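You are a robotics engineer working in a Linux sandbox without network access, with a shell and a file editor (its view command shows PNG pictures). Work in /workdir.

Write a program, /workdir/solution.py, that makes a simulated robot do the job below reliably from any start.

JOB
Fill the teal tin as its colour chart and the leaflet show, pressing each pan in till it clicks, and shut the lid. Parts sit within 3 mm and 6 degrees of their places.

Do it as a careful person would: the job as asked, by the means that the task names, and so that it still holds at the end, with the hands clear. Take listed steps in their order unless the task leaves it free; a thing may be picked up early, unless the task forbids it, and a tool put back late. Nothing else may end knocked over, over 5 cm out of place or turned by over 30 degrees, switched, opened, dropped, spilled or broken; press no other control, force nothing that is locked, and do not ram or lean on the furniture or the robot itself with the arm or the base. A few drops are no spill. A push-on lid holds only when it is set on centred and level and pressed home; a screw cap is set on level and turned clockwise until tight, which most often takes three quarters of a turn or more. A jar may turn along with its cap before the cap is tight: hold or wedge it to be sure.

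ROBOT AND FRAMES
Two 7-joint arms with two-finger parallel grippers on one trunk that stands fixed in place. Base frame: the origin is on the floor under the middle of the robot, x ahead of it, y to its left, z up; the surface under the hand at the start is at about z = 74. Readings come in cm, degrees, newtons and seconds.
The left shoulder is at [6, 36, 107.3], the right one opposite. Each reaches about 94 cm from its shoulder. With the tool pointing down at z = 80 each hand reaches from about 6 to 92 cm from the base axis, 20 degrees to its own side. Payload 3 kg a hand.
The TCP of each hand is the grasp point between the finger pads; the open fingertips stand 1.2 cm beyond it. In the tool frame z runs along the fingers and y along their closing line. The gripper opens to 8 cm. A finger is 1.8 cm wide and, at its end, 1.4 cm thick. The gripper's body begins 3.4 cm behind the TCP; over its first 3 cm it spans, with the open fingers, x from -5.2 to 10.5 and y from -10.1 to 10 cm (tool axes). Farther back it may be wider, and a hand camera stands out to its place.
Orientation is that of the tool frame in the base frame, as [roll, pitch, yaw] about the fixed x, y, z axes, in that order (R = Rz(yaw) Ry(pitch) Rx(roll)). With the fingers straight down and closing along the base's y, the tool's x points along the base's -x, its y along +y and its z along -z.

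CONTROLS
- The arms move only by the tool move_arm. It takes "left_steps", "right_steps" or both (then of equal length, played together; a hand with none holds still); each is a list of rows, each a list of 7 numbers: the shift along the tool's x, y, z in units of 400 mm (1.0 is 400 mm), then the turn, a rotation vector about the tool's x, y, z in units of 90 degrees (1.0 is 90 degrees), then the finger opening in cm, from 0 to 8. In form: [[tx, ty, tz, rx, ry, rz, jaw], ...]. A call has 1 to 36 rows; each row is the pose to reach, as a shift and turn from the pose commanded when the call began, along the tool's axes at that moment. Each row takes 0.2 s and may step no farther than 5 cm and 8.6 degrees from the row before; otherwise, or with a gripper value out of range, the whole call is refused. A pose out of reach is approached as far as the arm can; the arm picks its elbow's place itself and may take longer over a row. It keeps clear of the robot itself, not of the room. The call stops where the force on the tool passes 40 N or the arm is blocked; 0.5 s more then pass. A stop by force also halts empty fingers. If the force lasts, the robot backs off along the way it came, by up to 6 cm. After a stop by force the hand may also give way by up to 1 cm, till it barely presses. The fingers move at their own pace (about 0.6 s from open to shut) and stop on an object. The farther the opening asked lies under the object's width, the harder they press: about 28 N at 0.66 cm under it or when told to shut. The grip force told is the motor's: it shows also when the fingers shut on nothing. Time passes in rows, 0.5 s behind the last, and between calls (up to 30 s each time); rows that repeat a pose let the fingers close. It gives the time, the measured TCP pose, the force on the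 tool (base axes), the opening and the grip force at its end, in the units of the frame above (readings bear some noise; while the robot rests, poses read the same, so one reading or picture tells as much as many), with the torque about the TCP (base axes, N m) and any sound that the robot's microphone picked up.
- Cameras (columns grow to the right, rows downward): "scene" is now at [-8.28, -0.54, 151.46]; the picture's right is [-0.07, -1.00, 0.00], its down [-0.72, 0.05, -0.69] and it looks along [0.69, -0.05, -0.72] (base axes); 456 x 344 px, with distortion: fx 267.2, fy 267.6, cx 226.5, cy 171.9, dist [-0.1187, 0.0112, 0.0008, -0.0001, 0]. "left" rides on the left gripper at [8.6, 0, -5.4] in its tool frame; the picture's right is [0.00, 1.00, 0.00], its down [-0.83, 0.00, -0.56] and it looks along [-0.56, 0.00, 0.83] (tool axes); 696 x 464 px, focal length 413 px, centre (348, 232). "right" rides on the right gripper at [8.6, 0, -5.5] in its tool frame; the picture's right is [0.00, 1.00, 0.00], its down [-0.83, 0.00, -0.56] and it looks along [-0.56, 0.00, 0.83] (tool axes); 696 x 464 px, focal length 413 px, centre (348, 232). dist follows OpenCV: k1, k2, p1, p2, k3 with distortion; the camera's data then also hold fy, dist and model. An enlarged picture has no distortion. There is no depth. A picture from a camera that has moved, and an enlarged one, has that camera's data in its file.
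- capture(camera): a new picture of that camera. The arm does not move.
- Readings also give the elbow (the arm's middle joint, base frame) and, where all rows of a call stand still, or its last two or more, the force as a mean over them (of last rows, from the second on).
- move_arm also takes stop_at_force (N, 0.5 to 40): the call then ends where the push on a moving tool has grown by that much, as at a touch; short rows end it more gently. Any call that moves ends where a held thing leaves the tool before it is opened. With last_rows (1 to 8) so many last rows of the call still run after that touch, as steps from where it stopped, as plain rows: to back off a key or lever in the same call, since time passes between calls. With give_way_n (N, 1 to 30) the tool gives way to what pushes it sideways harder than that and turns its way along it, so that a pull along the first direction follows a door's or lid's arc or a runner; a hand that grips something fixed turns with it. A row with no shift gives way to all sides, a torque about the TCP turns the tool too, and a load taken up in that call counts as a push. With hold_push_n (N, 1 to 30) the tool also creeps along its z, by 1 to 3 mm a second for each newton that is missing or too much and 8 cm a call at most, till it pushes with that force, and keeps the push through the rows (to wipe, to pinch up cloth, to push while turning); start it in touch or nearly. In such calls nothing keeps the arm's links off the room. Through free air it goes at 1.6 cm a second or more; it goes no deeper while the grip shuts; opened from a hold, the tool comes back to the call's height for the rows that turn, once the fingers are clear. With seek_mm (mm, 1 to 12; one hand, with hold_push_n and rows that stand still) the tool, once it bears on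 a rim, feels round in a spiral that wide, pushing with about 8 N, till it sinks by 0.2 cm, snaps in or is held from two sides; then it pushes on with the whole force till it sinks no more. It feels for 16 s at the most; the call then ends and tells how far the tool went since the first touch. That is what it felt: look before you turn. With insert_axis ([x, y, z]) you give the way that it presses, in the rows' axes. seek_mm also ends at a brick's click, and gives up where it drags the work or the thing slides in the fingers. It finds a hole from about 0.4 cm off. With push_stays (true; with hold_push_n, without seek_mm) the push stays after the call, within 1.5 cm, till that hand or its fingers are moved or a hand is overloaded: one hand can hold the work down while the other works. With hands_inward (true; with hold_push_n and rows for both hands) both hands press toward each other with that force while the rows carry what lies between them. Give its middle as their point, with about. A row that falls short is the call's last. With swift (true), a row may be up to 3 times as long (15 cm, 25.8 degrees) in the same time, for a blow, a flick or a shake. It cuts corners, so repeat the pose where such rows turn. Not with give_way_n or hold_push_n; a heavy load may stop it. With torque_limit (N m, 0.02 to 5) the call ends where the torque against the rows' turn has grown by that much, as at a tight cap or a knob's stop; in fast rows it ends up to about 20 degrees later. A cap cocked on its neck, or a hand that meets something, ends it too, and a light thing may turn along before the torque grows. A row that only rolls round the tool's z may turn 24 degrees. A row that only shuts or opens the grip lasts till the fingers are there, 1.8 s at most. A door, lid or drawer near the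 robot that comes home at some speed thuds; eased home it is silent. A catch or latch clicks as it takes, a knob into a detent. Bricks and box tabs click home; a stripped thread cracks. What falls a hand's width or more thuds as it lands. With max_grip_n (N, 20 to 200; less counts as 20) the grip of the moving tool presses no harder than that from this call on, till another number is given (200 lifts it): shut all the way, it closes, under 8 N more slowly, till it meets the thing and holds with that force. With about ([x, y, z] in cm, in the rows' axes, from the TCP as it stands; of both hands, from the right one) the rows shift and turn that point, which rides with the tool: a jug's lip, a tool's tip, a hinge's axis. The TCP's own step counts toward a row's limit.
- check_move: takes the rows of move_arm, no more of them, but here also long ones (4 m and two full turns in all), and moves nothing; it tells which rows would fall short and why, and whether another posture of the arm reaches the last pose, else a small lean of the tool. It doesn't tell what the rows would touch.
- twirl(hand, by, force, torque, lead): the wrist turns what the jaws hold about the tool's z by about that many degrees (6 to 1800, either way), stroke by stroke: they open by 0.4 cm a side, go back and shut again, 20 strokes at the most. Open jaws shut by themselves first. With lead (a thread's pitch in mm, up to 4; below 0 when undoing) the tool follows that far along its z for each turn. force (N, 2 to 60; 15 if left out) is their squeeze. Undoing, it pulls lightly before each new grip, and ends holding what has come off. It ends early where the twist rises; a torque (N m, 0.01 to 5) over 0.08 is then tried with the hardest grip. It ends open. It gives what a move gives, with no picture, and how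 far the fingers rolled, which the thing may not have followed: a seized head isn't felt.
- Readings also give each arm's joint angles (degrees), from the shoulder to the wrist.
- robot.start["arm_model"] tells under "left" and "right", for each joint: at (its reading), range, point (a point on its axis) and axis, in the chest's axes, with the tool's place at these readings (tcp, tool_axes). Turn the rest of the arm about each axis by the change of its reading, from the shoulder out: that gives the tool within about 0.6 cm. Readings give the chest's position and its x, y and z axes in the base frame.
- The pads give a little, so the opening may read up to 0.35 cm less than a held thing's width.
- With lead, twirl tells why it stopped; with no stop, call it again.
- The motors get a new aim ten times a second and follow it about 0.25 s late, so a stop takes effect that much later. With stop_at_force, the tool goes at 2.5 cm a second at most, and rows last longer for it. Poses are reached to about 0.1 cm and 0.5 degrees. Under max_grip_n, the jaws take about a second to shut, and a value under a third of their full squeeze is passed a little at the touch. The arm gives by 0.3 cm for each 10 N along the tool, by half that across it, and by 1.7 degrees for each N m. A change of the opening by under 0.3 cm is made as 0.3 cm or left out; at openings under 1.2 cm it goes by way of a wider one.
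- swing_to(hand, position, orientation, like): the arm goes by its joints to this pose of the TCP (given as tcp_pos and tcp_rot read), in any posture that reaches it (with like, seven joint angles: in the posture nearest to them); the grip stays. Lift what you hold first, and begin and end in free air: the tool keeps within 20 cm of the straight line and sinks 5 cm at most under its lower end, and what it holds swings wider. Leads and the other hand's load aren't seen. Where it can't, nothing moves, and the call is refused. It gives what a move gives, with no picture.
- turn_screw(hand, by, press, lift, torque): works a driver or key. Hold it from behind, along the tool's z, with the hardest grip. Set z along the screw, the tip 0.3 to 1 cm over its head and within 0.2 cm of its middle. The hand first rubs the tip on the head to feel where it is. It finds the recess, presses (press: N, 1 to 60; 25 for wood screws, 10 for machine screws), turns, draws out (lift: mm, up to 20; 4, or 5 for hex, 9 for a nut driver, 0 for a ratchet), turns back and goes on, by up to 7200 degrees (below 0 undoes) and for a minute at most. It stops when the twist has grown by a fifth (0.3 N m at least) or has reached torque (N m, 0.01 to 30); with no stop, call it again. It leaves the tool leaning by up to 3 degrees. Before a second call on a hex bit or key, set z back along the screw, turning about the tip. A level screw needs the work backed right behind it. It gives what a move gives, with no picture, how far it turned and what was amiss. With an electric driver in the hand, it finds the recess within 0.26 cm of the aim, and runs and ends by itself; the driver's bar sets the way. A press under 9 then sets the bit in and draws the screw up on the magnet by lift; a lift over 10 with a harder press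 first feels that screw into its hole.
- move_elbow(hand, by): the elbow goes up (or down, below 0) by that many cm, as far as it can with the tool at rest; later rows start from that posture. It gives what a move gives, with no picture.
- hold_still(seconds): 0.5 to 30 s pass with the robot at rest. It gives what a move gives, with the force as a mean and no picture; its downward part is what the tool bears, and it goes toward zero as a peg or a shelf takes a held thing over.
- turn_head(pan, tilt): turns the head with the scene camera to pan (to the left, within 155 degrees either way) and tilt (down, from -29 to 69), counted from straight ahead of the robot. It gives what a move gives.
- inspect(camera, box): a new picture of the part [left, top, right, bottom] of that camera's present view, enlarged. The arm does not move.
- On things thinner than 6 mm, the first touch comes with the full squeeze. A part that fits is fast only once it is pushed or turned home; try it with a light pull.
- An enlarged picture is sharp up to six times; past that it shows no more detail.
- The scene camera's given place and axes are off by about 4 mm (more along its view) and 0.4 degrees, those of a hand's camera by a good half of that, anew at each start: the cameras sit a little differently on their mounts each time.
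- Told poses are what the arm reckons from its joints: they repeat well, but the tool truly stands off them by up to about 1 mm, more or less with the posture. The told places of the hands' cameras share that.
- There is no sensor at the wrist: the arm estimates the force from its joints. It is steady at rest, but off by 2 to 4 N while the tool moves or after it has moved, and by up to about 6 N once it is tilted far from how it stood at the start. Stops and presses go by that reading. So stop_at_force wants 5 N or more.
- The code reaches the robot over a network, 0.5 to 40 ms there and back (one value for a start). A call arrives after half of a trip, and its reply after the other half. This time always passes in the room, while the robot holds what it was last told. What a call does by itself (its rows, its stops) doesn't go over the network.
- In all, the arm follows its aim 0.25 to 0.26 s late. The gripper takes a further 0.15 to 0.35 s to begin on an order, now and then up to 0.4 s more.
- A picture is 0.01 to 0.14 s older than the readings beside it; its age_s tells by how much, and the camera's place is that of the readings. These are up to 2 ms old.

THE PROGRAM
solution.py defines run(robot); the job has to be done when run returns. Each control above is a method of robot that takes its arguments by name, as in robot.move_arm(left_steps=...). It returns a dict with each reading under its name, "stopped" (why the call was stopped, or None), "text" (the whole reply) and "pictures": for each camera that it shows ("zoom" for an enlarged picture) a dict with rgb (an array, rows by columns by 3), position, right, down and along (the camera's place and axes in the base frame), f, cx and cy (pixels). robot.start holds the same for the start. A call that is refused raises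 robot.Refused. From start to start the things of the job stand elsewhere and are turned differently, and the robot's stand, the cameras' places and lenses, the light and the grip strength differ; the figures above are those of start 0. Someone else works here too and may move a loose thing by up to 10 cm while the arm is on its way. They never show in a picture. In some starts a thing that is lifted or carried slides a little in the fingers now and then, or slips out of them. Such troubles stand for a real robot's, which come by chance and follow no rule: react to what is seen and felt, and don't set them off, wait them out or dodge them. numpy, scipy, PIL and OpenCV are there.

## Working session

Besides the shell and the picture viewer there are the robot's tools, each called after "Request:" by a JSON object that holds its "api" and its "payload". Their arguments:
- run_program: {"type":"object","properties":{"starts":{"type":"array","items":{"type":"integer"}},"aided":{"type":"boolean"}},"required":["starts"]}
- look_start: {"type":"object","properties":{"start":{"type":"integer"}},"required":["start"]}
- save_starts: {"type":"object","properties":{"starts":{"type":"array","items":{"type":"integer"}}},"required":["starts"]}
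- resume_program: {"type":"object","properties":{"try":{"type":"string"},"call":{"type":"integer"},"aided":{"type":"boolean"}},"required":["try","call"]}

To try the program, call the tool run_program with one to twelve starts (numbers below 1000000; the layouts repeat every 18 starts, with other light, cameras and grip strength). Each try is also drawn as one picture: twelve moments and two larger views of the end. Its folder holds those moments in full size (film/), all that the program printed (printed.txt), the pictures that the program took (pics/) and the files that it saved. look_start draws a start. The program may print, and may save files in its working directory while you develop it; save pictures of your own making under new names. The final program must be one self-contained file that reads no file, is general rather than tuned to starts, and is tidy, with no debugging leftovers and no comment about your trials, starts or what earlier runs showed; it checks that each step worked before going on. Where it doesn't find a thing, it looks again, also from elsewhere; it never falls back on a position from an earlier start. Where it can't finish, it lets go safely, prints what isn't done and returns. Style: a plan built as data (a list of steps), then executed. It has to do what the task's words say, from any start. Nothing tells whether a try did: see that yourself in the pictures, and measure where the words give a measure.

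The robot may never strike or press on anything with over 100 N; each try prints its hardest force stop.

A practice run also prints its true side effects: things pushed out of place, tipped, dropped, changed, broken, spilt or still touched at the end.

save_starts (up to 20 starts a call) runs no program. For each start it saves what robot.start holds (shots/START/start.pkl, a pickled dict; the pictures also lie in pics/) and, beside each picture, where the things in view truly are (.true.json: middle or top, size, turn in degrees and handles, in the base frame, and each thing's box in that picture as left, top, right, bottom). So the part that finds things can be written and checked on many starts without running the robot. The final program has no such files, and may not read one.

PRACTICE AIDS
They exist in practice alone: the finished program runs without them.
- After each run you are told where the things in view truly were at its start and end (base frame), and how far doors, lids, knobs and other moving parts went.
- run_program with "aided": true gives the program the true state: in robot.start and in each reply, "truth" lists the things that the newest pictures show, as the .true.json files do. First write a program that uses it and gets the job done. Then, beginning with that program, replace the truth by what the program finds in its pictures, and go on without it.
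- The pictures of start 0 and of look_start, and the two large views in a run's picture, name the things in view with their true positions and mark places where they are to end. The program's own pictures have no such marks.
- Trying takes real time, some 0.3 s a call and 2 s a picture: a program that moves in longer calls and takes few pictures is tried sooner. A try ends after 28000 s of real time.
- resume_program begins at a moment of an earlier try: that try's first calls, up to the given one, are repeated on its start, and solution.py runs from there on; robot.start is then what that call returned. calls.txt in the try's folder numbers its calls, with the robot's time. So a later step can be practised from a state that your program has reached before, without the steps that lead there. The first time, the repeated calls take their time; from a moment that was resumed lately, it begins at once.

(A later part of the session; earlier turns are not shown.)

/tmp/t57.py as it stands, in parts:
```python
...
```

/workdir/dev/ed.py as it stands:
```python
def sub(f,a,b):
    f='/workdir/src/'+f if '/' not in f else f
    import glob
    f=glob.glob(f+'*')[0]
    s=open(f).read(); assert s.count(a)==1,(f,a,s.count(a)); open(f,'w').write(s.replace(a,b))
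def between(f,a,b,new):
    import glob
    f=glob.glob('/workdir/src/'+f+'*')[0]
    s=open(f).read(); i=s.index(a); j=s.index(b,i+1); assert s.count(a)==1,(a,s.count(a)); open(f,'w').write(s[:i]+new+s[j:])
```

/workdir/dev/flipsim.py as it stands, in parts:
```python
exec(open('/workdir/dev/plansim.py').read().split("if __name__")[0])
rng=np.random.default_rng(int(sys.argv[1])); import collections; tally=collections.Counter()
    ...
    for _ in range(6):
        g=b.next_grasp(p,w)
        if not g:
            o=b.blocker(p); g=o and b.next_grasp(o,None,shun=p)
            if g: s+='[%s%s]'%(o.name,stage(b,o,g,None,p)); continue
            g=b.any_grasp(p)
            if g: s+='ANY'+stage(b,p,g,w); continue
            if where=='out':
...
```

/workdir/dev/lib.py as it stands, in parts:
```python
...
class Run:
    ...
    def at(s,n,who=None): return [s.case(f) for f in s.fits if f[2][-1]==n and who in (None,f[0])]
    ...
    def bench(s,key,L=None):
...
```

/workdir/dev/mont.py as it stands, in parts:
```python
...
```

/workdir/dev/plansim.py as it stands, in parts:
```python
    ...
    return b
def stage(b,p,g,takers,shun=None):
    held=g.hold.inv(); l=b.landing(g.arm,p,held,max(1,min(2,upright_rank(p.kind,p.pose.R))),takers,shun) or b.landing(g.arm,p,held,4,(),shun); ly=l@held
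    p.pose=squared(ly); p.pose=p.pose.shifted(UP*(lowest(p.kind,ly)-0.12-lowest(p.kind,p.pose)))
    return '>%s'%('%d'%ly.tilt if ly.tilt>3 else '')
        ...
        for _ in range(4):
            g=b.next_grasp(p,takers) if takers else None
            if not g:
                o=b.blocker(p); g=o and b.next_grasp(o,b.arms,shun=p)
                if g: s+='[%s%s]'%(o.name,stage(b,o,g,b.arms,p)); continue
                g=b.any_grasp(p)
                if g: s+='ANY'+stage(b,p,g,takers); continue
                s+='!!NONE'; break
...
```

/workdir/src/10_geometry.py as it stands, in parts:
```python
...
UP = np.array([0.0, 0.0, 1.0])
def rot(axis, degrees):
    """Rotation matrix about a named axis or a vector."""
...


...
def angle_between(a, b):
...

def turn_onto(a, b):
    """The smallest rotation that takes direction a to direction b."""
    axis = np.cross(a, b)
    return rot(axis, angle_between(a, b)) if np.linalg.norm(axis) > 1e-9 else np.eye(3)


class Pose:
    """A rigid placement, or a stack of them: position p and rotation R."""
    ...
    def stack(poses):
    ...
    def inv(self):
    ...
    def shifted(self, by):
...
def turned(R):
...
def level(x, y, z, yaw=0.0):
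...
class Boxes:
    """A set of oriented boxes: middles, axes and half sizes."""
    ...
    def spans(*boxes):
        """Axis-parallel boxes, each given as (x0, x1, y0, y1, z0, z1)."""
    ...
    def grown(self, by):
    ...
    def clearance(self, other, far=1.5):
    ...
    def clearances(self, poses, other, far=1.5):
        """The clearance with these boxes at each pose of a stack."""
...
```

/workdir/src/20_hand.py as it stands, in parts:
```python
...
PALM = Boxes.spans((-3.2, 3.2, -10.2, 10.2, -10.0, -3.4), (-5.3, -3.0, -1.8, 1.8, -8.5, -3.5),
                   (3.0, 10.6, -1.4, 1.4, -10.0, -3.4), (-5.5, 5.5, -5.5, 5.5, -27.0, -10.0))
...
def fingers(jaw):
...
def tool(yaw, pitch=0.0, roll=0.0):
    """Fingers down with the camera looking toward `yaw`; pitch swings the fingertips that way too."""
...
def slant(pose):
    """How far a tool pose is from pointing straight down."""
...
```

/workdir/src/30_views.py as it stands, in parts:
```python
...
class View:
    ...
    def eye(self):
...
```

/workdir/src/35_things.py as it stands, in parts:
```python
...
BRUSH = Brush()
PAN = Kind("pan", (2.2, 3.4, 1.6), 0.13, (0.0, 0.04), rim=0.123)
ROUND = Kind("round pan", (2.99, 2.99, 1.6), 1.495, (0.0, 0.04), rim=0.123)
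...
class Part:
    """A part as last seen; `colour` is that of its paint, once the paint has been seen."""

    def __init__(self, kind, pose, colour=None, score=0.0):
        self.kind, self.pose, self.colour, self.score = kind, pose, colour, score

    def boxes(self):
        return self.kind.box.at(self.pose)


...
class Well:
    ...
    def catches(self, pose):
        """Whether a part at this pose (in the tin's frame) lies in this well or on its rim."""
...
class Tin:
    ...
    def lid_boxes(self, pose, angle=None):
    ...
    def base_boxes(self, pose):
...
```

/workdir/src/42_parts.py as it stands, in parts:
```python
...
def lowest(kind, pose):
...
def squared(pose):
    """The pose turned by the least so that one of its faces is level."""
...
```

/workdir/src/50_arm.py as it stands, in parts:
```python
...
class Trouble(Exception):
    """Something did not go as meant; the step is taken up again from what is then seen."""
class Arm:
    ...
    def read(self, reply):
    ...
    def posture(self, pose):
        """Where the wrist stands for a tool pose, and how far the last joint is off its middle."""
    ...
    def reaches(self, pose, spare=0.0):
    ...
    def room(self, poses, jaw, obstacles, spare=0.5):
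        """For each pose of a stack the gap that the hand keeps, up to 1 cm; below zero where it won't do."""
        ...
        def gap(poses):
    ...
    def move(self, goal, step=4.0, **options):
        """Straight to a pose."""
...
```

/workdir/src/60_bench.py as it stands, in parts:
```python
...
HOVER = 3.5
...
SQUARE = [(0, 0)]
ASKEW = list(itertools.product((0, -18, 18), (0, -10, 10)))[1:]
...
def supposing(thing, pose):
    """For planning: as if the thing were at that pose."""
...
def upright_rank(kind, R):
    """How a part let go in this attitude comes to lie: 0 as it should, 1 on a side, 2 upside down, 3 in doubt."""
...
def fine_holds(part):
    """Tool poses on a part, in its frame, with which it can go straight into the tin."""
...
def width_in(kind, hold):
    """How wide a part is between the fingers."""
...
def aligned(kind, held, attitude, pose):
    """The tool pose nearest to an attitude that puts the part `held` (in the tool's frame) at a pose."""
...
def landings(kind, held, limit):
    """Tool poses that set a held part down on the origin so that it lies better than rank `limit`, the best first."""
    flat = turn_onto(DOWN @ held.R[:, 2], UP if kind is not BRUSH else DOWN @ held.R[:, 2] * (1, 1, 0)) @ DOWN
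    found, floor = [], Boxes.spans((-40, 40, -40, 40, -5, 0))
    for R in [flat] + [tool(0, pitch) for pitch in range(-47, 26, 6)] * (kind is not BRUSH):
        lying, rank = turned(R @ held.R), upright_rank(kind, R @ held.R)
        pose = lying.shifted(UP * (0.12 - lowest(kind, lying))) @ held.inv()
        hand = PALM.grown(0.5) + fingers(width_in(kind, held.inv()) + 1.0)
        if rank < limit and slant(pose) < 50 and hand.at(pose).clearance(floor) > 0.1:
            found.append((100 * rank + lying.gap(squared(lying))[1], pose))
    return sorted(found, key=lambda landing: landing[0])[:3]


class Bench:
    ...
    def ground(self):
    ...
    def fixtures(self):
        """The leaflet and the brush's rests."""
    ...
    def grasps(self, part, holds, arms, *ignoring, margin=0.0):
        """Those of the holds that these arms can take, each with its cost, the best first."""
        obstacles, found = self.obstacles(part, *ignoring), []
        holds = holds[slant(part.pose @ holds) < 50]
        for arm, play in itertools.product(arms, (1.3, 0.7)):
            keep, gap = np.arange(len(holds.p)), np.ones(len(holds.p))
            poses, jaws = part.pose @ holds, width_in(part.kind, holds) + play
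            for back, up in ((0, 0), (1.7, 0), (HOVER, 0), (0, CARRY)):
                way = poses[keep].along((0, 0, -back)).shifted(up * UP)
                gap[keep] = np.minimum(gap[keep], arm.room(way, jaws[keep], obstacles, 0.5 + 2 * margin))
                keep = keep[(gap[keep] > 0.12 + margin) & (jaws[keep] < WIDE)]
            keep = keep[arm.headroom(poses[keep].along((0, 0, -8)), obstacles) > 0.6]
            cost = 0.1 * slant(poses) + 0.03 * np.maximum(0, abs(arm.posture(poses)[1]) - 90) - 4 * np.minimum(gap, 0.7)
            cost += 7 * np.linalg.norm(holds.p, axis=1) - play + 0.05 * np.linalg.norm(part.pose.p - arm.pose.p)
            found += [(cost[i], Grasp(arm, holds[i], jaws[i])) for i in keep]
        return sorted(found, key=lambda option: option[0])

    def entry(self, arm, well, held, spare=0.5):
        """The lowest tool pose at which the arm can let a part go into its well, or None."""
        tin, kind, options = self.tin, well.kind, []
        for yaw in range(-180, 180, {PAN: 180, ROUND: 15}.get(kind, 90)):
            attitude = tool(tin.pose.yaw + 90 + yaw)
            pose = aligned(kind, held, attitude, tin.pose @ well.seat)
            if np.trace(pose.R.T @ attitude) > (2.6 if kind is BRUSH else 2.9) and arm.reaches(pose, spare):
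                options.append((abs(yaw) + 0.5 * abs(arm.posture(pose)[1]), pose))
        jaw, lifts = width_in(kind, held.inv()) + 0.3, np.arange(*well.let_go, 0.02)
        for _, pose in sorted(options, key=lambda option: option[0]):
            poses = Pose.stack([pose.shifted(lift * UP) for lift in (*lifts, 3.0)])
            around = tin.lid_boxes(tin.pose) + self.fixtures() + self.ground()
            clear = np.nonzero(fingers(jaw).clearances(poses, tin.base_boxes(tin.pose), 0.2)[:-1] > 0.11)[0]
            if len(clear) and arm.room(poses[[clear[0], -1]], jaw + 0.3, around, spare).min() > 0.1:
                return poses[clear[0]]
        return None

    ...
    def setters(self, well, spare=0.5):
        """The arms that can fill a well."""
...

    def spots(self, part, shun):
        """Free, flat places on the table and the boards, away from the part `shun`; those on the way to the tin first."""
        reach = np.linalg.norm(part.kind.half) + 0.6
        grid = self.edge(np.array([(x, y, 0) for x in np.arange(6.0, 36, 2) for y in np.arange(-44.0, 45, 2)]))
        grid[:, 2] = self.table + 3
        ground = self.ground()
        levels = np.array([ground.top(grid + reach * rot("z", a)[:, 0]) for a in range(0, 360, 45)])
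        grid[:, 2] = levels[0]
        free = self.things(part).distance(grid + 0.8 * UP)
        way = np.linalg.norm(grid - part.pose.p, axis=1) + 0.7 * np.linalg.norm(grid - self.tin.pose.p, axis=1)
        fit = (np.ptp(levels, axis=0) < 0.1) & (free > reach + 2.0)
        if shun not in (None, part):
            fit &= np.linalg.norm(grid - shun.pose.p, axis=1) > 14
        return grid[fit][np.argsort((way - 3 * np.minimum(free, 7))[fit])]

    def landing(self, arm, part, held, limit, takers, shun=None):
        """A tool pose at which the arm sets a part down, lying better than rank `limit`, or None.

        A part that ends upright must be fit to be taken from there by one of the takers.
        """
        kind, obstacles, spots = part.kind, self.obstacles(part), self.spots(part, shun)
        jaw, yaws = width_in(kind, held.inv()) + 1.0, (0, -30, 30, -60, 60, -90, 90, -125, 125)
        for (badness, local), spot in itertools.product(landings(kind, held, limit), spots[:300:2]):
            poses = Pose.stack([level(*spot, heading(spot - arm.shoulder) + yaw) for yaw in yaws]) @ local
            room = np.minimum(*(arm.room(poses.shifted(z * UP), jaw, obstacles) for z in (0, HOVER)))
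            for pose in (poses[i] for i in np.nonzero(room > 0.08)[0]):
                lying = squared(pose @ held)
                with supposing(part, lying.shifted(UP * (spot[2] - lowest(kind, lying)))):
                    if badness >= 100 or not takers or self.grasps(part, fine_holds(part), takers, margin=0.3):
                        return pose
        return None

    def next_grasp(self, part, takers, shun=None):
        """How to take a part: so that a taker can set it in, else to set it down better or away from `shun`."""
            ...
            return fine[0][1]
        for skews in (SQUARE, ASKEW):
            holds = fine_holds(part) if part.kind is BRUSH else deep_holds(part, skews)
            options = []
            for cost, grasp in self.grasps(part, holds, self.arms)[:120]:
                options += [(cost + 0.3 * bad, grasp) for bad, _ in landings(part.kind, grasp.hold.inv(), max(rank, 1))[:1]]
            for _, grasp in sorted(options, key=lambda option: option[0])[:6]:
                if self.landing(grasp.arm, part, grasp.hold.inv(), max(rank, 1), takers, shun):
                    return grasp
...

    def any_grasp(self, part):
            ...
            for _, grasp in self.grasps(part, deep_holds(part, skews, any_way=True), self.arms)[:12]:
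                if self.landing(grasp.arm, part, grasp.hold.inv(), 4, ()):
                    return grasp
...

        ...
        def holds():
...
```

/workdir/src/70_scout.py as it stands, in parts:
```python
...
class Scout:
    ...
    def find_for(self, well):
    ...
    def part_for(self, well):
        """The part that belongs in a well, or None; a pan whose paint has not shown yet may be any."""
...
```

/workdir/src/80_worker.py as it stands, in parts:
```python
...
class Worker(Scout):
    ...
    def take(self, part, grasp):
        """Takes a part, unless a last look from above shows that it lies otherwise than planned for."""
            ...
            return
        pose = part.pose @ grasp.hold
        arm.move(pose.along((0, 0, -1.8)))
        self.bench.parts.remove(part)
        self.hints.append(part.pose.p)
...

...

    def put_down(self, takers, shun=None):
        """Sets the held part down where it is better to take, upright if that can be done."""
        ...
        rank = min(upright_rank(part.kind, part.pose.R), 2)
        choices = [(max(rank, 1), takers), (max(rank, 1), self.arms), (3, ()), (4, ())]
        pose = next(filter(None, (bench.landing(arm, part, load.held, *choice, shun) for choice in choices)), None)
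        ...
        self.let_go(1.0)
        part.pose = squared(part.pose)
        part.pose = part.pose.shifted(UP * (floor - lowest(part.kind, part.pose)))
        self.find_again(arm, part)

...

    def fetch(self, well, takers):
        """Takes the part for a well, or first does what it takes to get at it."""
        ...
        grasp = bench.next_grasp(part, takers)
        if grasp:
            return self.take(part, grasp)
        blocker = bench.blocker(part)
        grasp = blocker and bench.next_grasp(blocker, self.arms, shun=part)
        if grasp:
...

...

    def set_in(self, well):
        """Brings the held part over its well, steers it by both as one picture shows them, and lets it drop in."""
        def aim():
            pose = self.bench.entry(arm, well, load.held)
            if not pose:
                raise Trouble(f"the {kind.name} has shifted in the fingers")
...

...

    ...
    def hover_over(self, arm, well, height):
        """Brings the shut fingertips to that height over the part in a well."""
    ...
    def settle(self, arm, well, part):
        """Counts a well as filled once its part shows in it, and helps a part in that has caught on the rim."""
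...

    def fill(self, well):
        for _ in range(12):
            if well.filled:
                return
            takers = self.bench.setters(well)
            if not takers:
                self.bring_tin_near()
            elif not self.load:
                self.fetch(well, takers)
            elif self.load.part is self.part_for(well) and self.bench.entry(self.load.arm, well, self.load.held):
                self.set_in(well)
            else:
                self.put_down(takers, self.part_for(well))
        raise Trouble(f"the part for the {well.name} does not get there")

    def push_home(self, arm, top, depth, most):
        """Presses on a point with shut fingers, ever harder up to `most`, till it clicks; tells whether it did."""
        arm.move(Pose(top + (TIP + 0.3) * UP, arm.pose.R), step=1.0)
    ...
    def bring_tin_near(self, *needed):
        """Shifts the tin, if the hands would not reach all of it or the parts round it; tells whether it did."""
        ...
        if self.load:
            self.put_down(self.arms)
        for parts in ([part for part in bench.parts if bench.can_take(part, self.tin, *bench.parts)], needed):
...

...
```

```bash
cd /workdir && cat > /tmp/t57b.py <<'E'
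exec(open('/workdir/dev/lib.py').read())
r=Run('021_start57'); b=r.bench('end'); w=b.tin.cradle; tin=b.tin; kind=BRUSH
p=[p for p in b.parts if p.kind is BRUSH][0]
gs=b.grasps(p,fine_holds(p),b.arms)
for gi in (0,2):
  g=gs[gi][1]; arm=g.arm
  for t in (-2.5,-1,0,1,2.5):
    held=turned(rot('y',t))@g.hold.inv()
    for yaw in range(-180,180,90):
        attitude=tool(tin.pose.yaw+90+yaw); pose=aligned(kind,held,attitude,tin.pose@w.seat)
        tr=np.trace(pose.R.T@attitude)
        if tr>1: 
            jaw, lifts = width_in(kind, held.inv()) + 0.3, np.arange(*w.let_go, 0.02)
            poses = Pose.stack([pose.shifted(lift * UP) for lift in (*lifts, 3.0)])
            around = tin.lid_boxes(tin.pose) + b.fixtures() + b.ground()
            clear = np.nonzero(fingers(jaw).clearances(poses, tin.base_boxes(tin.pose), 0.2)[:-1] > 0.11)[0]
            print(gi,t,yaw,round(tr,2),arm.reaches(pose,.5),arm.posture(pose)[1].round(0),np.linalg.norm(arm.posture(pose)[0]-arm.shoulder).round(1),arm.span.round(1),len(clear) and (lifts[clear[0]].round(2),arm.room(poses[[clear[0], -1]], jaw + 0.3, around, .5)), pose.p)
E
python /tmp/t57b.py
```

```text
0 -2.5 -180 1.0 False -152.0 51.7 71.9 (np.float64(0.94), array([-1., -1.])) [ 63.496 -17.244  76.39 ]
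0 -2.5 0 1.0 False -152.0 53.3 71.9 (np.float64(0.94), array([-1., -1.])) [ 63.574 -17.244  76.39 ]
0 -2.5 90 3.0 False -152.0 52.4 71.9 (np.float64(0.86), array([-1., -1.])) [ 63.535 -17.244  76.391]
0 -1 -180 1.0 False -153.0 52.3 71.9 (np.float64(0.88), array([-1., -1.])) [ 63.519 -17.244  76.391]
0 -1 90 3.0 False -153.0 52.6 71.9 (np.float64(0.84), array([-1., -1.])) [ 63.535 -17.244  76.391]
0 0 -180 1.0 False -153.0 52.7 71.9 (np.float64(0.82), array([-1., -1.])) [ 63.535 -17.244  76.391]
0 0 -90 3.0 True 27.0 52.7 71.9 (np.float64(0.82), array([1., 1.])) [ 63.535 -17.244  76.391]
0 0 90 3.0 False -153.0 52.7 71.9 (np.float64(0.82), array([-1., -1.])) [ 63.535 -17.244  76.391]
0 1 -180 1.0 False -153.0 53.1 71.9 (np.float64(0.88), array([-1., -1.])) [ 63.551 -17.244  76.391]
0 1 90 3.0 False -154.0 52.8 71.9 (np.float64(0.84), array([-1., -1.])) [ 63.535 -17.244  76.391]
0 2.5 -180 1.0 False -154.0 53.8 71.9 (np.float64(0.94), array([-1., -1.])) [ 63.574 -17.244  76.39 ]
0 2.5 0 1.0 False -155.0 52.2 71.9 (np.float64(0.94), array([-1., -1.])) [ 63.496 -17.244  76.39 ]
0 2.5 90 3.0 False -154.0 52.9 71.9 (np.float64(0.86), array([-1., -1.])) [ 63.535 -17.244  76.391]
2 -2.5 -180 1.0 True 25.0 52.2 71.9 (np.float64(0.94), array([0.676, 1.   ])) [ 63.496 -17.244  76.39 ]
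2 -2.5 -90 3.0 True 26.0 52.9 71.9 (np.float64(0.86), array([1., 1.])) [ 63.535 -17.244  76.391]
2 -2.5 0 1.0 True 26.0 53.8 71.9 (np.float64(0.94), array([1., 1.])) [ 63.574 -17.244  76.39 ]
2 -1 -90 3.0 True 26.0 52.8 71.9 (np.float64(0.84), array([1., 1.])) [ 63.535 -17.244  76.391]
2 -1 0 1.0 True 27.0 53.1 71.9 (np.float64(0.88), array([1., 1.])) [ 63.551 -17.244  76.391]
2 0 -90 3.0 True 27.0 52.7 71.9 (np.float64(0.82), array([1., 1.])) [ 63.535 -17.244  76.391]
2 0 0 1.0 True 27.0 52.7 71.9 (np.float64(0.82), array([1., 1.])) [ 63.535 -17.244  76.391]
2 0 90 3.0 False -153.0 52.7 71.9 (np.float64(0.82), array([-1., -1.])) [ 63.535 -17.244  76.391]
2 1 -90 3.0 True 27.0 52.6 71.9 (np.float64(0.84), array([1., 1.])) [ 63.535 -17.244  76.391]
2 1 0 1.0 True 27.0 52.3 71.9 (np.float64(0.88), array([0.928, 1.   ])) [ 63.519 -17.244  76.391]
2 2.5 -180 1.0 True 28.0 53.3 71.9 (np.float64(0.94), array([1., 1.])) [ 63.574 -17.244  76.39 ]
2 2.5 -90 3.0 True 28.0 52.4 71.9 (np.float64(0.86), array([1., 1.])) [ 63.535 -17.244  76.391]
2 2.5 0 1.0 True 28.0 51.7 71.9 (np.float64(0.94), array([0.676, 1.   ])) [ 63.496 -17.244  76.39 ]
```

```bash
cd /workdir && cp -r src src_bak3 && cat > /tmp/e7.py <<'E'
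exec(open('/workdir/dev/ed.py').read())
sub('10','''    axis = np.cross(a, b)
    return rot(axis, angle_between(a, b)) if np.linalg.norm(axis) > 1e-9 else np.eye(3)
''','''    axis = np.cross(a, b)
    if np.linalg.norm(axis) < 1e-9:
        axis = np.cross(a, np.eye(3)[abs(a).argmin()])
    return rot(axis, angle_between(a, b))
''')
sub('35','''    """A part as last seen; `colour` is that of its paint, once the paint has been seen."""

    def __init__(self, kind, pose, colour=None, score=0.0):
        self.kind, self.pose, self.colour, self.score = kind, pose, colour, score
''','''    """A part as last seen; `colour` is that of its paint, once seen, and `taken` lists the holds it was taken by."""

    def __init__(self, kind, pose, colour=None, score=0.0):
        self.kind, self.pose, self.colour, self.score = kind, pose, colour, score
        self.taken = []
''')
sub('60','''            cost += 7 * np.linalg.norm(holds.p, axis=1) - play + 0.05 * np.linalg.norm(part.pose.p - arm.pose.p)
''','''            cost += 7 * np.linalg.norm(holds.p, axis=1) - play + 0.05 * np.linalg.norm(part.pose.p - arm.pose.p)
            cost += 2.5 * sum((holds.R * hold.R).sum((1, 2)) > 2.97 for hold in part.taken)
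''')
between('60','    def entry(self','        jaw, lifts =','''    def entry(self, arm, well, held, spare=0.5, near=None):
        """The lowest tool pose, turned about as `near` is, at which the arm can let a part go into its well; or None."""
        tin, kind, options = self.tin, well.kind, []
        for yaw in range(-180, 180, 15 if kind is ROUND else 180 if kind is PAN else 90):
            attitude = tool(tin.pose.yaw + 90 + yaw)
            pose = aligned(kind, held, attitude, tin.pose @ well.seat)
            upright = np.trace(pose.R.T @ attitude) > (2.6 if kind is BRUSH else 2.9)
            if upright and arm.reaches(pose, spare) and (not near or pose.gap(near)[1] < 12):
                options.append((abs(yaw) + 0.5 * abs(arm.posture(pose)[1]), pose))
''')
sub('60','''    def spots(self, part, shun):''','''    def fine_grasp(self, part, well, margin=0.0):
        """The best way to take an upright part, such that it can go straight into the well if one is given; or None."""
        grasps = self.grasps(part, fine_holds(part), self.setters(well) if well else self.arms, margin=margin)
        return next((g for _, g in grasps if not well or self.entry(g.arm, well, g.hold.inv())), None)

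    def spots(self, part, shun):''')
sub('60','        if shun not in (None, part):','        if shun:')
between('60','    def landing(self','        kind, obstacles, spots','''    def landing(self, arm, part, held, limit, well=None, shun=None):
        """A tool pose at which the arm sets a part down, lying better than rank `limit`, or None.

        Up to a limit of 2, a part that ends upright must be fit to be taken from there into the well.
        """
''')
sub('60','if badness >= 100 or not takers or self.grasps(part, fine_holds(part), takers, margin=0.3):','if badness >= 100 or limit > 2 or self.fine_grasp(part, well, 0.3):')
between('60','    def next_grasp(self','        for skews in (SQUARE, ASKEW):\n            holds','''    def next_grasp(self, part, well=None, shun=None):
        """How to take a part: so that it can go into the well, else to set it down better or away from `shun`."""
        rank = min(upright_rank(part.kind, part.pose.R), 2)
        fine = rank == 0 and well and self.fine_grasp(part, well)
        if fine:
            return fine
''')
sub('60','max(rank, 1), takers, shun):','max(rank, 1), well, shun):')
sub('60','grasp.hold.inv(), 4, ()):','grasp.hold.inv(), 4):')
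sub('80','''        pose = part.pose @ grasp.hold
        arm.move(pose.along''','''        pose = part.pose @ grasp.hold
        part.taken.append(grasp.hold)
        arm.move(pose.along''')
sub('80','def put_down(self, takers, shun=None):','def put_down(self, well=None, shun=None):')
sub('80','choices = [(max(rank, 1), takers), (max(rank, 1), self.arms), (3, ()), (4, ())]','choices = [(max(rank, 1), well), (max(rank, 1), None), (3, None), (4, None)]')
between('80','    def fetch(self','        if grasp:\n            return self.take(part, grasp)\n        blocker','''    def fetch(self, well):
        """Takes the part for a well, or first does what it takes to get at it."""
        bench, part = self.bench, self.find_for(well)
        if well.catches(self.tin.pose.inv() @ part.pose) and not bench.fine_grasp(part, well):
            arm = bench.setters(well)[0]
            self.hover_over(arm, well, HOVER)
            return self.settle(arm, well, part)
        grasp = bench.next_grasp(part, well)
''')
sub('80','bench.next_grasp(blocker, self.arms, shun=part)','bench.next_grasp(blocker, shun=part)')
sub('80','''    def set_in(self, well):
        """Brings the held part over its well, steers it by both as one picture shows them, and lets it drop in."""
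        def aim():
            pose = self.bench.entry(arm, well, load.held)
''','''    def set_in(self, well, entry):
        """Brings the held part over its well, steers it by both as one picture shows them, and lets it drop in."""
        def aim():
            pose = self.bench.entry(arm, well, load.held, -0.5, near=entry)
''')
between('80','    def fill(self, well):','        raise Trouble(f"the part for the {well.name} does not get there")','''    def fill(self, well):
        """Takes whatever step comes next on the part's way into its well, till it lies there."""
        for _ in range(12):
            load, part = self.load, self.part_for(well)
            if well.filled:
                return
            if not self.bench.setters(well):
                self.bring_tin_near()
            elif not load:
                self.fetch(well)
            elif load.part is not part:
                self.put_down(shun=part)
            elif entry := self.bench.entry(load.arm, well, load.held, 0.0):
                self.set_in(well, entry)
            else:
                self.put_down(well)
''')
sub('80','''            load, part = self.load, self.part_for(well)
            if well.filled:
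                return
''','''            if well.filled:
                return
            load, part = self.load, self.part_for(well)
''')
s=open('/workdir/src/80_worker.py').read().replace('self.put_down(self.arms)','self.put_down()'); open('/workdir/src/80_worker.py','w').write(s)
s=open('/workdir/dev/plansim.py').read()
s=s.replace('def stage(b,p,g,takers,shun=None)','def stage(b,p,g,w,shun=None)').replace('p.pose.R))),takers,shun) or b.landing(g.arm,p,held,4,(),shun)','p.pose.R))),w,shun) or b.landing(g.arm,p,held,4,None,shun)')
s=s.replace('b.next_grasp(p,takers)','b.next_grasp(p,w)').replace('b.next_grasp(o,b.arms,shun=p)','b.next_grasp(o,shun=p)').replace('stage(b,o,g,b.arms,p)','stage(b,o,g,None,p)').replace('stage(b,p,g,takers)','stage(b,p,g,w)')
s=s.replace("held=g.hold.inv(); l=","p.taken.append(g.hold); held=g.hold.inv(); l=")
open('/workdir/dev/plansim.py','w').write(s)
E
python /tmp/e7.py && python --version && grep -n "takers" src/*.py; grep -n "turn_onto" src/*.py; python /tmp/t57.py; nproc
```

```text
Python 3.13.15
src/10_geometry.py:42:def turn_onto(a, b):
src/42_parts.py:50:        sight = turn_onto(-UP, ahead) @ rot("x", 180)
src/42_parts.py:84:    return Pose(pose.p, turn_onto(axis * np.sign(axis[2]), UP) @ pose.R)
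src/44_brush_chart.py:15:                pose = Pose(points.mean(0) + axis * (ends[1] - ferrule), turn_onto(UP, axis))
src/50_arm.py:80:        lean_a, lean_b = (turn_onto(-UP, p.R[:, 2]) for p in (a, b))
src/60_bench.py:78:    ways = [Pose(held.p * (1, 0, 1), R) for R in (turn_onto(flat, np.array([0.0, 1.0, 0.0])) @ held.R, held.R)]
src/60_bench.py:84:    fix = turn_onto(attitude @ held.R[:, 2], pose.R[:, 2])
src/60_bench.py:92:    flat = turn_onto(DOWN @ held.R[:, 2], UP if kind is not BRUSH else DOWN @ held.R[:, 2] * (1, 1, 0)) @ DOWN
tin [ 63.535 -17.244  74.791] 89.95845622297959 [('brush', array([ 73.495, -57.202,  74.592]), np.float64(162.78394011778798))]
setters ['right']
left [False, False, False, False, True, False, False, False, False, False, True, False, False, False, False, False, True, False, False, False, False, False, True, False, False, False, False, False, True, False, False, False, False, False, True, False, False, False, False, False, True, False]
right [False, True, False, True, False, True, False, True, False, True, False, True, False, True, False, True, False, True, False, True, False, True, False, True, False, True, False, True, False, True, False, True, False, True, False, True, False, True, False, True, False, True]
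6.36 right [0.  0.9 0. ] [0. 0. 1.] [False, False, False]
6.96 right [0.  0.9 0. ] [0. 0. 1.] [False, False, False]
7.72 right [0.  0.9 0. ] [-0. -0. -1.] [True, True, True]
8.32 right [0.  0.9 0. ] [-0. -0. -1.] [True, True, True]
10.56 right [ 0.   0.9 -1.2] [0. 0. 1.] [False, False, False]
10.56 right [0.  0.9 1.2] [0. 0. 1.] [False, False, False]
11.16 right [ 0.   0.9 -1.2] [0. 0. 1.] [False, False, False]
11.16 right [0.  0.9 1.2] [0. 0. 1.] [False, False, False]
11.92 right [ 0.   0.9 -1.2] [-0. -0. -1.] [True, True, True]
11.92 right [0.  0.9 1.2] [-0. -0. -1.] [True, True, True]
12.52 right [ 0.   0.9 -1.2] [-0. -0. -1.] [True, True, True]
12.52 right [0.  0.9 1.2] [-0. -0. -1.] [True, True, True]
2
```

```bash
cd /workdir && (timeout 550 python dev/plansim.py "range(18)" > /tmp/ps.txt 2>&1 &) ; timeout 560 python dev/flipsim.py 1 110 2>&1 | cut -c1-160; cat /tmp/ps.txt | cut -c1-230
```

```text
17 13 round pan down out [  9.8 -13.5   0. ] ANY>179ANY>179ANY>179ANY>178ANY>179ANY>179 6.9s
13 13 round pan down out [20.8 -6.9  0.6] ANY>179ANY>179ANY>179ANY>178ANY>179ANY>179 6.7s
8 14 brush up out [13.8  6.9 -0.3] !!NONE 5.7s
11 14 brush up out [-1.1 11.4 -0.3] !!NONE 12.3s
0 [] (0.3s) L R10 L>L L R R L>L L R L4 L L R R R lid right 14 1.5s
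1 [] (0.4s) L R L L R L L L R L18 L L R R R lid right 0 0.7s
2 [] SHIFT right [-7.5  0.   0. ] 28 (2.3s) L>R R12 R L15>R R L>R L>R L>R R23~>R L>R R35~>R L12>R R11 R R7 lid right 0 7.3s
3 [] (0.5s) R R R>R L12>37L R43~>R L R34>6R R R R R24>R L R R R lid right 0 1.6s
4 [] (0.3s) L R L L R L L L R L L12>L L R R R lid right 7 1.0s
5 [] SHIFT right [ 0. -4.  0.] 0 (13.2s) L43>R R L>R L>R R L>R [large brown pan>]L23>18L L>L R L>R R R R R R lid right 0 21.5s
6 [] SHIFT right [-3.  0.  0.] 0 (0.4s) R R R L12>R R L>R L L R L>R R14 L12>R R11 R R lid right 21 4.3s
7 [] (0.4s) R12~>6R R>R L L R L L>L L R L L L R R24 R lid right 0 2.0s
8 [] (0.5s) L R L L R L>R L>L L R7>R L L13 L R16 R R lid right 14 3.4s
9 [] (0.5s) L R L L R R L L R L L L R R R lid right 0 0.9s
10 [] (0.5s) L R18 L>R L>R R L>R L L R L>L L R>L R R R lid right 14 5.8s
11 [] (0.4s) R>R R18 R R9 R L>R L L R L>R R L>R R R R lid right 14 3.3s
12 [] SHIFT right [-4.5  0.   0. ] -14 (1.5s) L>R R12 R R R12>36R L12>R L24>L L R L>R R R R R R lid right 14 6.6s
13 [] SHIFT left [-4.5  0.   0. ] -7 (0.7s) L R>L L L R L>R L22 L R>R L L L R R9 R lid right 21 5.1s
14 [] (0.4s) L R L L R L L L R L L R24>5L R R R lid right 0 0.9s
15 [] SHIFT right [-7.5  0.   0. ] 21 (2.7s) L>R R11 L>R L23>R R L>R L34>R L>R R L>R R L23>R R R R7 lid right 0 13.1s
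16 [] (0.4s) L R20 L L R R L L5 R21 R12>36R L L R R18 R lid right 0 1.0s
17 [] (0.5s) L5 R16 L6 L R>R L L34>L L R L13 L L R16 R R lid right 0 1.2s
```

```bash
cd /workdir && cat > /tmp/e8.py <<'E'
exec(open('/workdir/dev/ed.py').read())
between('60','    found, floor = [], Boxes.spans((-40','    return sorted(found, key=lambda landing','''    found, floor = [], Boxes.spans((-40, 40, -40, 40, -5, 0))
    for R in [flat] + [tool(0, pitch) for pitch in range(-47, 26, 6)] * (kind is not BRUSH):
        lying, rank = turned(R @ held.R), upright_rank(kind, R @ held.R)
        if rank < limit:
            pose = lying.shifted(UP * (0.12 - lowest(kind, lying))) @ held.inv()
            hand = PALM.grown(0.5) + fingers(width_in(kind, held.inv()) + 1.0)
            if slant(pose) < 50 and hand.at(pose).clearance(floor) > 0.1:
                found.append((100 * rank + lying.gap(squared(lying))[1], pose))
''')
between('60','            options = []\n            for cost, grasp in self.grasps(part, holds','                if self.landing(grasp.arm, part, grasp.hold.inv(), max(rank, 1), well','''            options = ((cost + 0.3 * badness, grasp) for cost, grasp in self.grasps(part, holds, self.arms)
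                       for badness, _ in landings(part.kind, grasp.hold.inv(), max(rank, 1))[:1])
            for _, grasp in sorted(itertools.islice(options, 120), key=lambda option: option[0])[:6]:
''')
E
python /tmp/e8.py && sed -n 222,262p src/60_bench.py; cat > /tmp/t64.py <<'E'
exec(open('/workdir/dev/lib.py').read())
r=Run('021_start64'); b=r.bench('end')
w=[w for w in b.tin.wells if not w.filled][0]; print(w.name)
for p in b.parts: print(p.kind.name,p.pose.p,round(p.pose.tilt),p.colour)
p=max(b.parts,key=lambda p:p.pose.tilt)
for _ in range(4):
    t0=time.time(); g=b.next_grasp(p,w); print(g and (g.arm.side,slant(p.pose@g.hold),g.hold.p),time.time()-t0)
    if not g or b.entry(g.arm,w,g.hold.inv()): break
    held=g.hold.inv(); l=b.landing(g.arm,p,held,max(1,min(2,upright_rank(p.kind,p.pose.R))),w); ly=l@held; print(' land',slant(l),ly.tilt,ly.p)
    p.pose=squared(ly); p.pose=p.pose.shifted(UP*(lowest(p.kind,ly)-0.12-lowest(p.kind,p.pose)))
E
python /tmp/t64.py; sed -n 78,100p src/42_parts.py
```

```text
        free = self.things(part).distance(grid + 0.8 * UP)
        way = np.linalg.norm(grid - part.pose.p, axis=1) + 0.7 * np.linalg.norm(grid - self.tin.pose.p, axis=1)
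        fit = (np.ptp(levels, axis=0) < 0.1) & (free > reach + 2.0)
        if shun:
            fit &= np.linalg.norm(grid - shun.pose.p, axis=1) > 14
        return grid[fit][np.argsort((way - 3 * np.minimum(free, 7))[fit])]

    def landing(self, arm, part, held, limit, well=None, shun=None):
        """A tool pose at which the arm sets a part down, lying better than rank `limit`, or None.

        Up to a limit of 2, a part that ends upright must be fit to be taken from there into the well.
        """
        kind, obstacles, spots = part.kind, self.obstacles(part), self.spots(part, shun)
        jaw, yaws = width_in(kind, held.inv()) + 1.0, (0, -30, 30, -60, 60, -90, 90, -125, 125)
        for (badness, local), spot in itertools.product(landings(kind, held, limit), spots[:300:2]):
            poses = Pose.stack([level(*spot, heading(spot - arm.shoulder) + yaw) for yaw in yaws]) @ local
            room = np.minimum(*(arm.room(poses.shifted(z * UP), jaw, obstacles) for z in (0, HOVER)))
            for pose in (poses[i] for i in np.nonzero(room > 0.08)[0]):
                lying = squared(pose @ held)
                with supposing(part, lying.shifted(UP * (spot[2] - lowest(kind, lying)))):
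                    if badness >= 100 or limit > 2 or self.fine_grasp(part, well, 0.3):
                        return pose
        return None

    def next_grasp(self, part, well=None, shun=None):
        """How to take a part: so that it can go into the well, else to set it down better or away from `shun`."""
        rank = min(upright_rank(part.kind, part.pose.R), 2)
        fine = rank == 0 and well and self.fine_grasp(part, well)
        if fine:
            return fine
        for skews in (SQUARE, ASKEW):
            holds = fine_holds(part) if part.kind is BRUSH else deep_holds(part, skews)
            options = ((cost + 0.3 * badness, grasp) for cost, grasp in self.grasps(part, holds, self.arms)
                       for badness, _ in landings(part.kind, grasp.hold.inv(), max(rank, 1))[:1])
            for _, grasp in sorted(itertools.islice(options, 120), key=lambda option: option[0])[:6]:
                if self.landing(grasp.arm, part, grasp.hold.inv(), max(rank, 1), well, shun):
                    return grasp
        return None

    def any_grasp(self, part):
        """Some hold on a part that lies awkwardly, to carry it to a free place however it may lie there; or None."""
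back row, pan 4
round pan [ 63.292 -25.588  75.433] 0 [0.673 0.523 0.13 ]
eraser [ 63.798 -35.478  75.504] 4 None
pan [ 70.526 -26.05   75.361] 0 [0.411 0.238 0.613]
pan [ 69.135 -33.965  75.413] 0 [0.927 0.768 0.467]
brush [ 75.643 -30.39   76.126] 90 None
pan [55.89  26.022 75.389] 0 [0.234 0.351 0.816]
pan [59.922  9.701 75.333] 0 [0.302 0.592 0.246]
pan [55.905 12.516 75.374] 0 [0.578 0.61  0.667]
pan [76.681 15.126 75.222] 0 [0.165 0.619 0.664]
pan [66.236 12.913 75.289] 0 [0.473 0.291 0.211]
pan [67.851  8.779 75.138] 17 [0.206 0.206 0.223]
pan [55.523 -3.268 74.762] 179 [0.711 0.713 0.715]
('left', np.float64(23.02092515746361), array([-0.447, -0.   , -1.06 ])) 0.16659784317016602
 land 41.000000000000426 116.14761503620402 [55.479 -3.295 75.383]
('left', np.float64(23.000000000000398), array([-0.736, -0.   ,  0.313])) 0.13625383377075195
 land 41.000000000000426 25.999999999998806 [55.479 -3.295 75.244]
('right', np.float64(0.0), array([0. , 0. , 1.2])) 0.009569644927978516
    return pose(kind.hull)[:, 2].min()


def squared(pose):
    """The pose turned by the least so that one of its faces is level."""
    axis = pose.R[:, abs(pose.R[2]).argmax()]
    return Pose(pose.p, turn_onto(axis * np.sign(axis[2]), UP) @ pose.R)


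def fit_part(kind, pose, views, reaches=(0.3, 0.15, 0.05)):
    """Fits a part that lies about there: flat, unless the pictures speak for a slant."""
    free = fit_edges(kind, pose, views, reaches, (1.0, 1.0, 0.4, 20, 20, 20))
    slant = free.pose.gap(squared(free.pose))[1]
    fit = free._replace(score=free.score - 0.03 - 0.1 * (slant > 35))
    if slant < 22:
        flat = fit_edges(kind, squared(free.pose), views, reaches, (1.0, 1.0, 0.4, 0.02, 0.02, 20))
        fit = max(fit, flat, key=lambda f: f.score)
    if kind is ERASER and fit.pose.R[2, 2] < 0:
        fit = fit._replace(pose=fit.pose @ Pose(R=rot("x", 180)))
    return fit


def fit_in_well(kind, seat, view):
```

```bash
cd /workdir && (timeout 500 python dev/flipsim.py 2 60 v > /tmp/f2.txt 2>&1 &) ; timeout 500 python dev/flipsim.py 1 60 v > /tmp/f1.txt 2>&1; sleep 5; cat /tmp/f1.txt /tmp/f2.txt | cut -c1-130 | grep -v " up " | awk 'NR<=130'
```

```text
8 9 pan end out [-13.5   1.4   0.9]  L0>43 L0 27.7s
17 13 round pan down out [  9.8 -13.5   0. ]  R23>110 R23>26 R0 1.1s
13 3 pan down out [-13.1  13.4   0. ] SHIFT L23>109 L23>25 L0 5.0s
13 13 round pan down out [20.8 -6.9  0.6]  R23>110 R22>25 R0 1.2s
10 1 pan down out [32.7 -4.6  0.6]  R23>110 R0>42 R0 21.5s
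5 8 pan end out [ -8.6 -24.1   1.5]  R24>41 R0 38.5s
4 8 pan down out [19.4  0.8  0.6]  R23>115 R22>25 R0 0.7s
6 13 round pan end out [20.9  4.3  1.3]  R23>25 R0 0.7s
7 3 pan end tin [-6.6 -2.4  1.7]  L0>42 R0 41.7s
10 1 pan down out [27.5 -9.6  0.6]  R23>110 R23>25 R0 0.7s
13 12 eraser end out [20.6  1.9  1.5] ANY>125 R23>26 R0 218.7s
0 0 pan down tin [ 4.7 -3.4  0.8]  R23>110 R23>25 R0 0.8s
4 13 round pan end out [18.9  1.8  1.3]  R23>41 R0 61.1s
8 6 pan end tin [-7.3 -1.   1.7]  L0>43 R0 22.7s
8 10 pan side out [ -2.9 -10.8   0.3]  R11>36 R0 0.5s
15 4 pan down out [ 7.  12.6  0. ] !!NONE 7.8s
5 13 round pan down out [  3.9 -18.8   0.6]  R23>110 R11>36 R0 82.4s
```

```bash
cd /workdir && pkill -f flipsim; grep -n "squared" src/*.py dev/*.py; cat > /tmp/e9.py <<'E'
exec(open('/workdir/dev/ed.py').read())
sub('42','''def squared(pose):
    """The pose turned by the least so that one of its faces is level."""
    axis = pose.R[:, abs(pose.R[2]).argmax()]
    return Pose(pose.p, turn_onto(axis * np.sign(axis[2]), UP) @ pose.R)
''','''def squared(pose, half=1.0):
    """The pose turned so that the face is level onto which a box of these proportions would topple."""
    axis = pose.R[:, (abs(pose.R[2]) / half).argmax()]
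    return Pose(pose.p, turn_onto(axis * np.sign(axis[2]), UP) @ pose.R)


def at_rest(kind, pose, floor):
    """How a part let go in this pose comes to lie on a floor of that height."""
    pose = squared(pose, kind.half)
    return pose.shifted(UP * (floor - lowest(kind, pose)))
''')
sub('60','lying.gap(squared(lying))[1]','lying.gap(squared(lying, kind.half))[1]')
sub('60','''                lying = squared(pose @ held)
                with supposing(part, lying.shifted(UP * (spot[2] - lowest(kind, lying)))):
''','''                with supposing(part, at_rest(kind, pose @ held, spot[2])):
''')
sub('80','''        part.pose = squared(part.pose)
        part.pose = part.pose.shifted(UP * (floor - lowest(part.kind, part.pose)))
''','''        part.pose = at_rest(part.kind, part.pose, floor)
''')
s=open('/workdir/dev/plansim.py').read()
s=s.replace("p.pose=squared(ly); p.pose=p.pose.shifted(UP*(lowest(p.kind,ly)-0.12-lowest(p.kind,p.pose)))","p.pose=at_rest(p.kind,ly,lowest(p.kind,ly)-0.12)")
open('/workdir/dev/plansim.py','w').write(s)
E
python /tmp/e9.py; (timeout 400 python dev/flipsim.py 2 60 v > /tmp/f2.txt 2>&1 &) ; timeout 400 python dev/flipsim.py 1 60 v > /tmp/f1.txt 2>&1; sleep 20; cat /tmp/f1.txt /tmp/f2.txt | cut -c1-130 | awk '!/ up / || /NONE|ANY/' | awk 'NR<=130'
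```

```text
src/42_parts.py:81:def squared(pose):
src/42_parts.py:90:    slant = free.pose.gap(squared(free.pose))[1]
src/42_parts.py:93:        flat = fit_edges(kind, squared(free.pose), views, reaches, (1.0, 1.0, 0.4, 0.02, 0.02, 20))
src/60_bench.py:100:                found.append((100 * rank + lying.gap(squared(lying))[1], pose))
src/60_bench.py:240:                lying = squared(pose @ held)
src/80_worker.py:90:        part.pose = squared(part.pose)
dev/plansim.py:14:    p.pose=squared(ly); p.pose=p.pose.shifted(UP*(lowest(p.kind,ly)-0.12-lowest(p.kind,p.pose)))
8 9 pan end out [-13.5   1.4   0.9]  L23>26 L0 0.7s
17 13 round pan down out [  9.8 -13.5   0. ]  R23>110 R23>26 R0 1.6s
13 3 pan down out [-13.1  13.4   0. ] SHIFT L23>109 L23>25 L0 6.7s
13 13 round pan down out [20.8 -6.9  0.6]  R23>110 R22>25 R0 1.6s
10 1 pan down out [32.7 -4.6  0.6]  R23>110 R22>25 R0 0.8s
5 8 pan end out [ -8.6 -24.1   1.5]  R23>25 R0 18.1s
4 8 pan down out [19.4  0.8  0.6]  R23>115 R22>25 R0 0.9s
6 13 round pan end out [20.9  4.3  1.3]  R23>25 R0 0.8s
7 3 pan end tin [-6.6 -2.4  1.7]  R42>21 R0 0.8s
10 1 pan down out [27.5 -9.6  0.6]  R23>110 R23>25 R0 0.9s
8 14 brush up out [13.8  6.9 -0.3] !!NONE 8.3s
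15 4 pan down out [ 7.  12.6  0. ] !!NONE 10.0s
5 13 round pan down out [  3.9 -18.8   0.6]  R23>110 R11>36 R0 18.5s
```

```bash
cd /workdir && pkill -f flipsim; cat /tmp/f1.txt; echo; cat /tmp/f2.txt; uptime
```

```text
8 9 pan end out [-13.5   1.4   0.9]  L23>26 L0 0.7s
17 13 round pan down out [  9.8 -13.5   0. ]  R23>110 R23>26 R0 1.6s
13 3 pan down out [-13.1  13.4   0. ] SHIFT L23>109 L23>25 L0 6.7s
17 13 round pan up out [27.2 -1.2  0.6]  R0 0.6s
13 13 round pan down out [20.8 -6.9  0.6]  R23>110 R22>25 R0 1.6s
10 1 pan down out [32.7 -4.6  0.6]  R23>110 R22>25 R0 0.8s
5 8 pan end out [ -8.6 -24.1   1.5]  R23>25 R0 18.1s
4 8 pan down out [19.4  0.8  0.6]  R23>115 R22>25 R0 0.9s
6 13 round pan end out [20.9  4.3  1.3]  R23>25 R0 0.8s
7 3 pan end tin [-6.6 -2.4  1.7]  R42>21 R0 0.8s
10 1 pan down out [27.5 -9.6  0.6]  R23>110 R23>25 R0 0.9s
8 14 brush up out [13.8  6.9 -0.3] !!NONE 8.3s

15 4 pan down out [ 7.  12.6  0. ] !!NONE 10.0s
5 13 round pan down out [  3.9 -18.8   0.6]  R23>110 R11>36 R0 18.5s
15 2 pan up out [12.8 -4.6  0. ]  R23> R0 3.5s
 21:29:23 up  5:10,  0 users,  load average: 1.33, 1.55, 1.29
```

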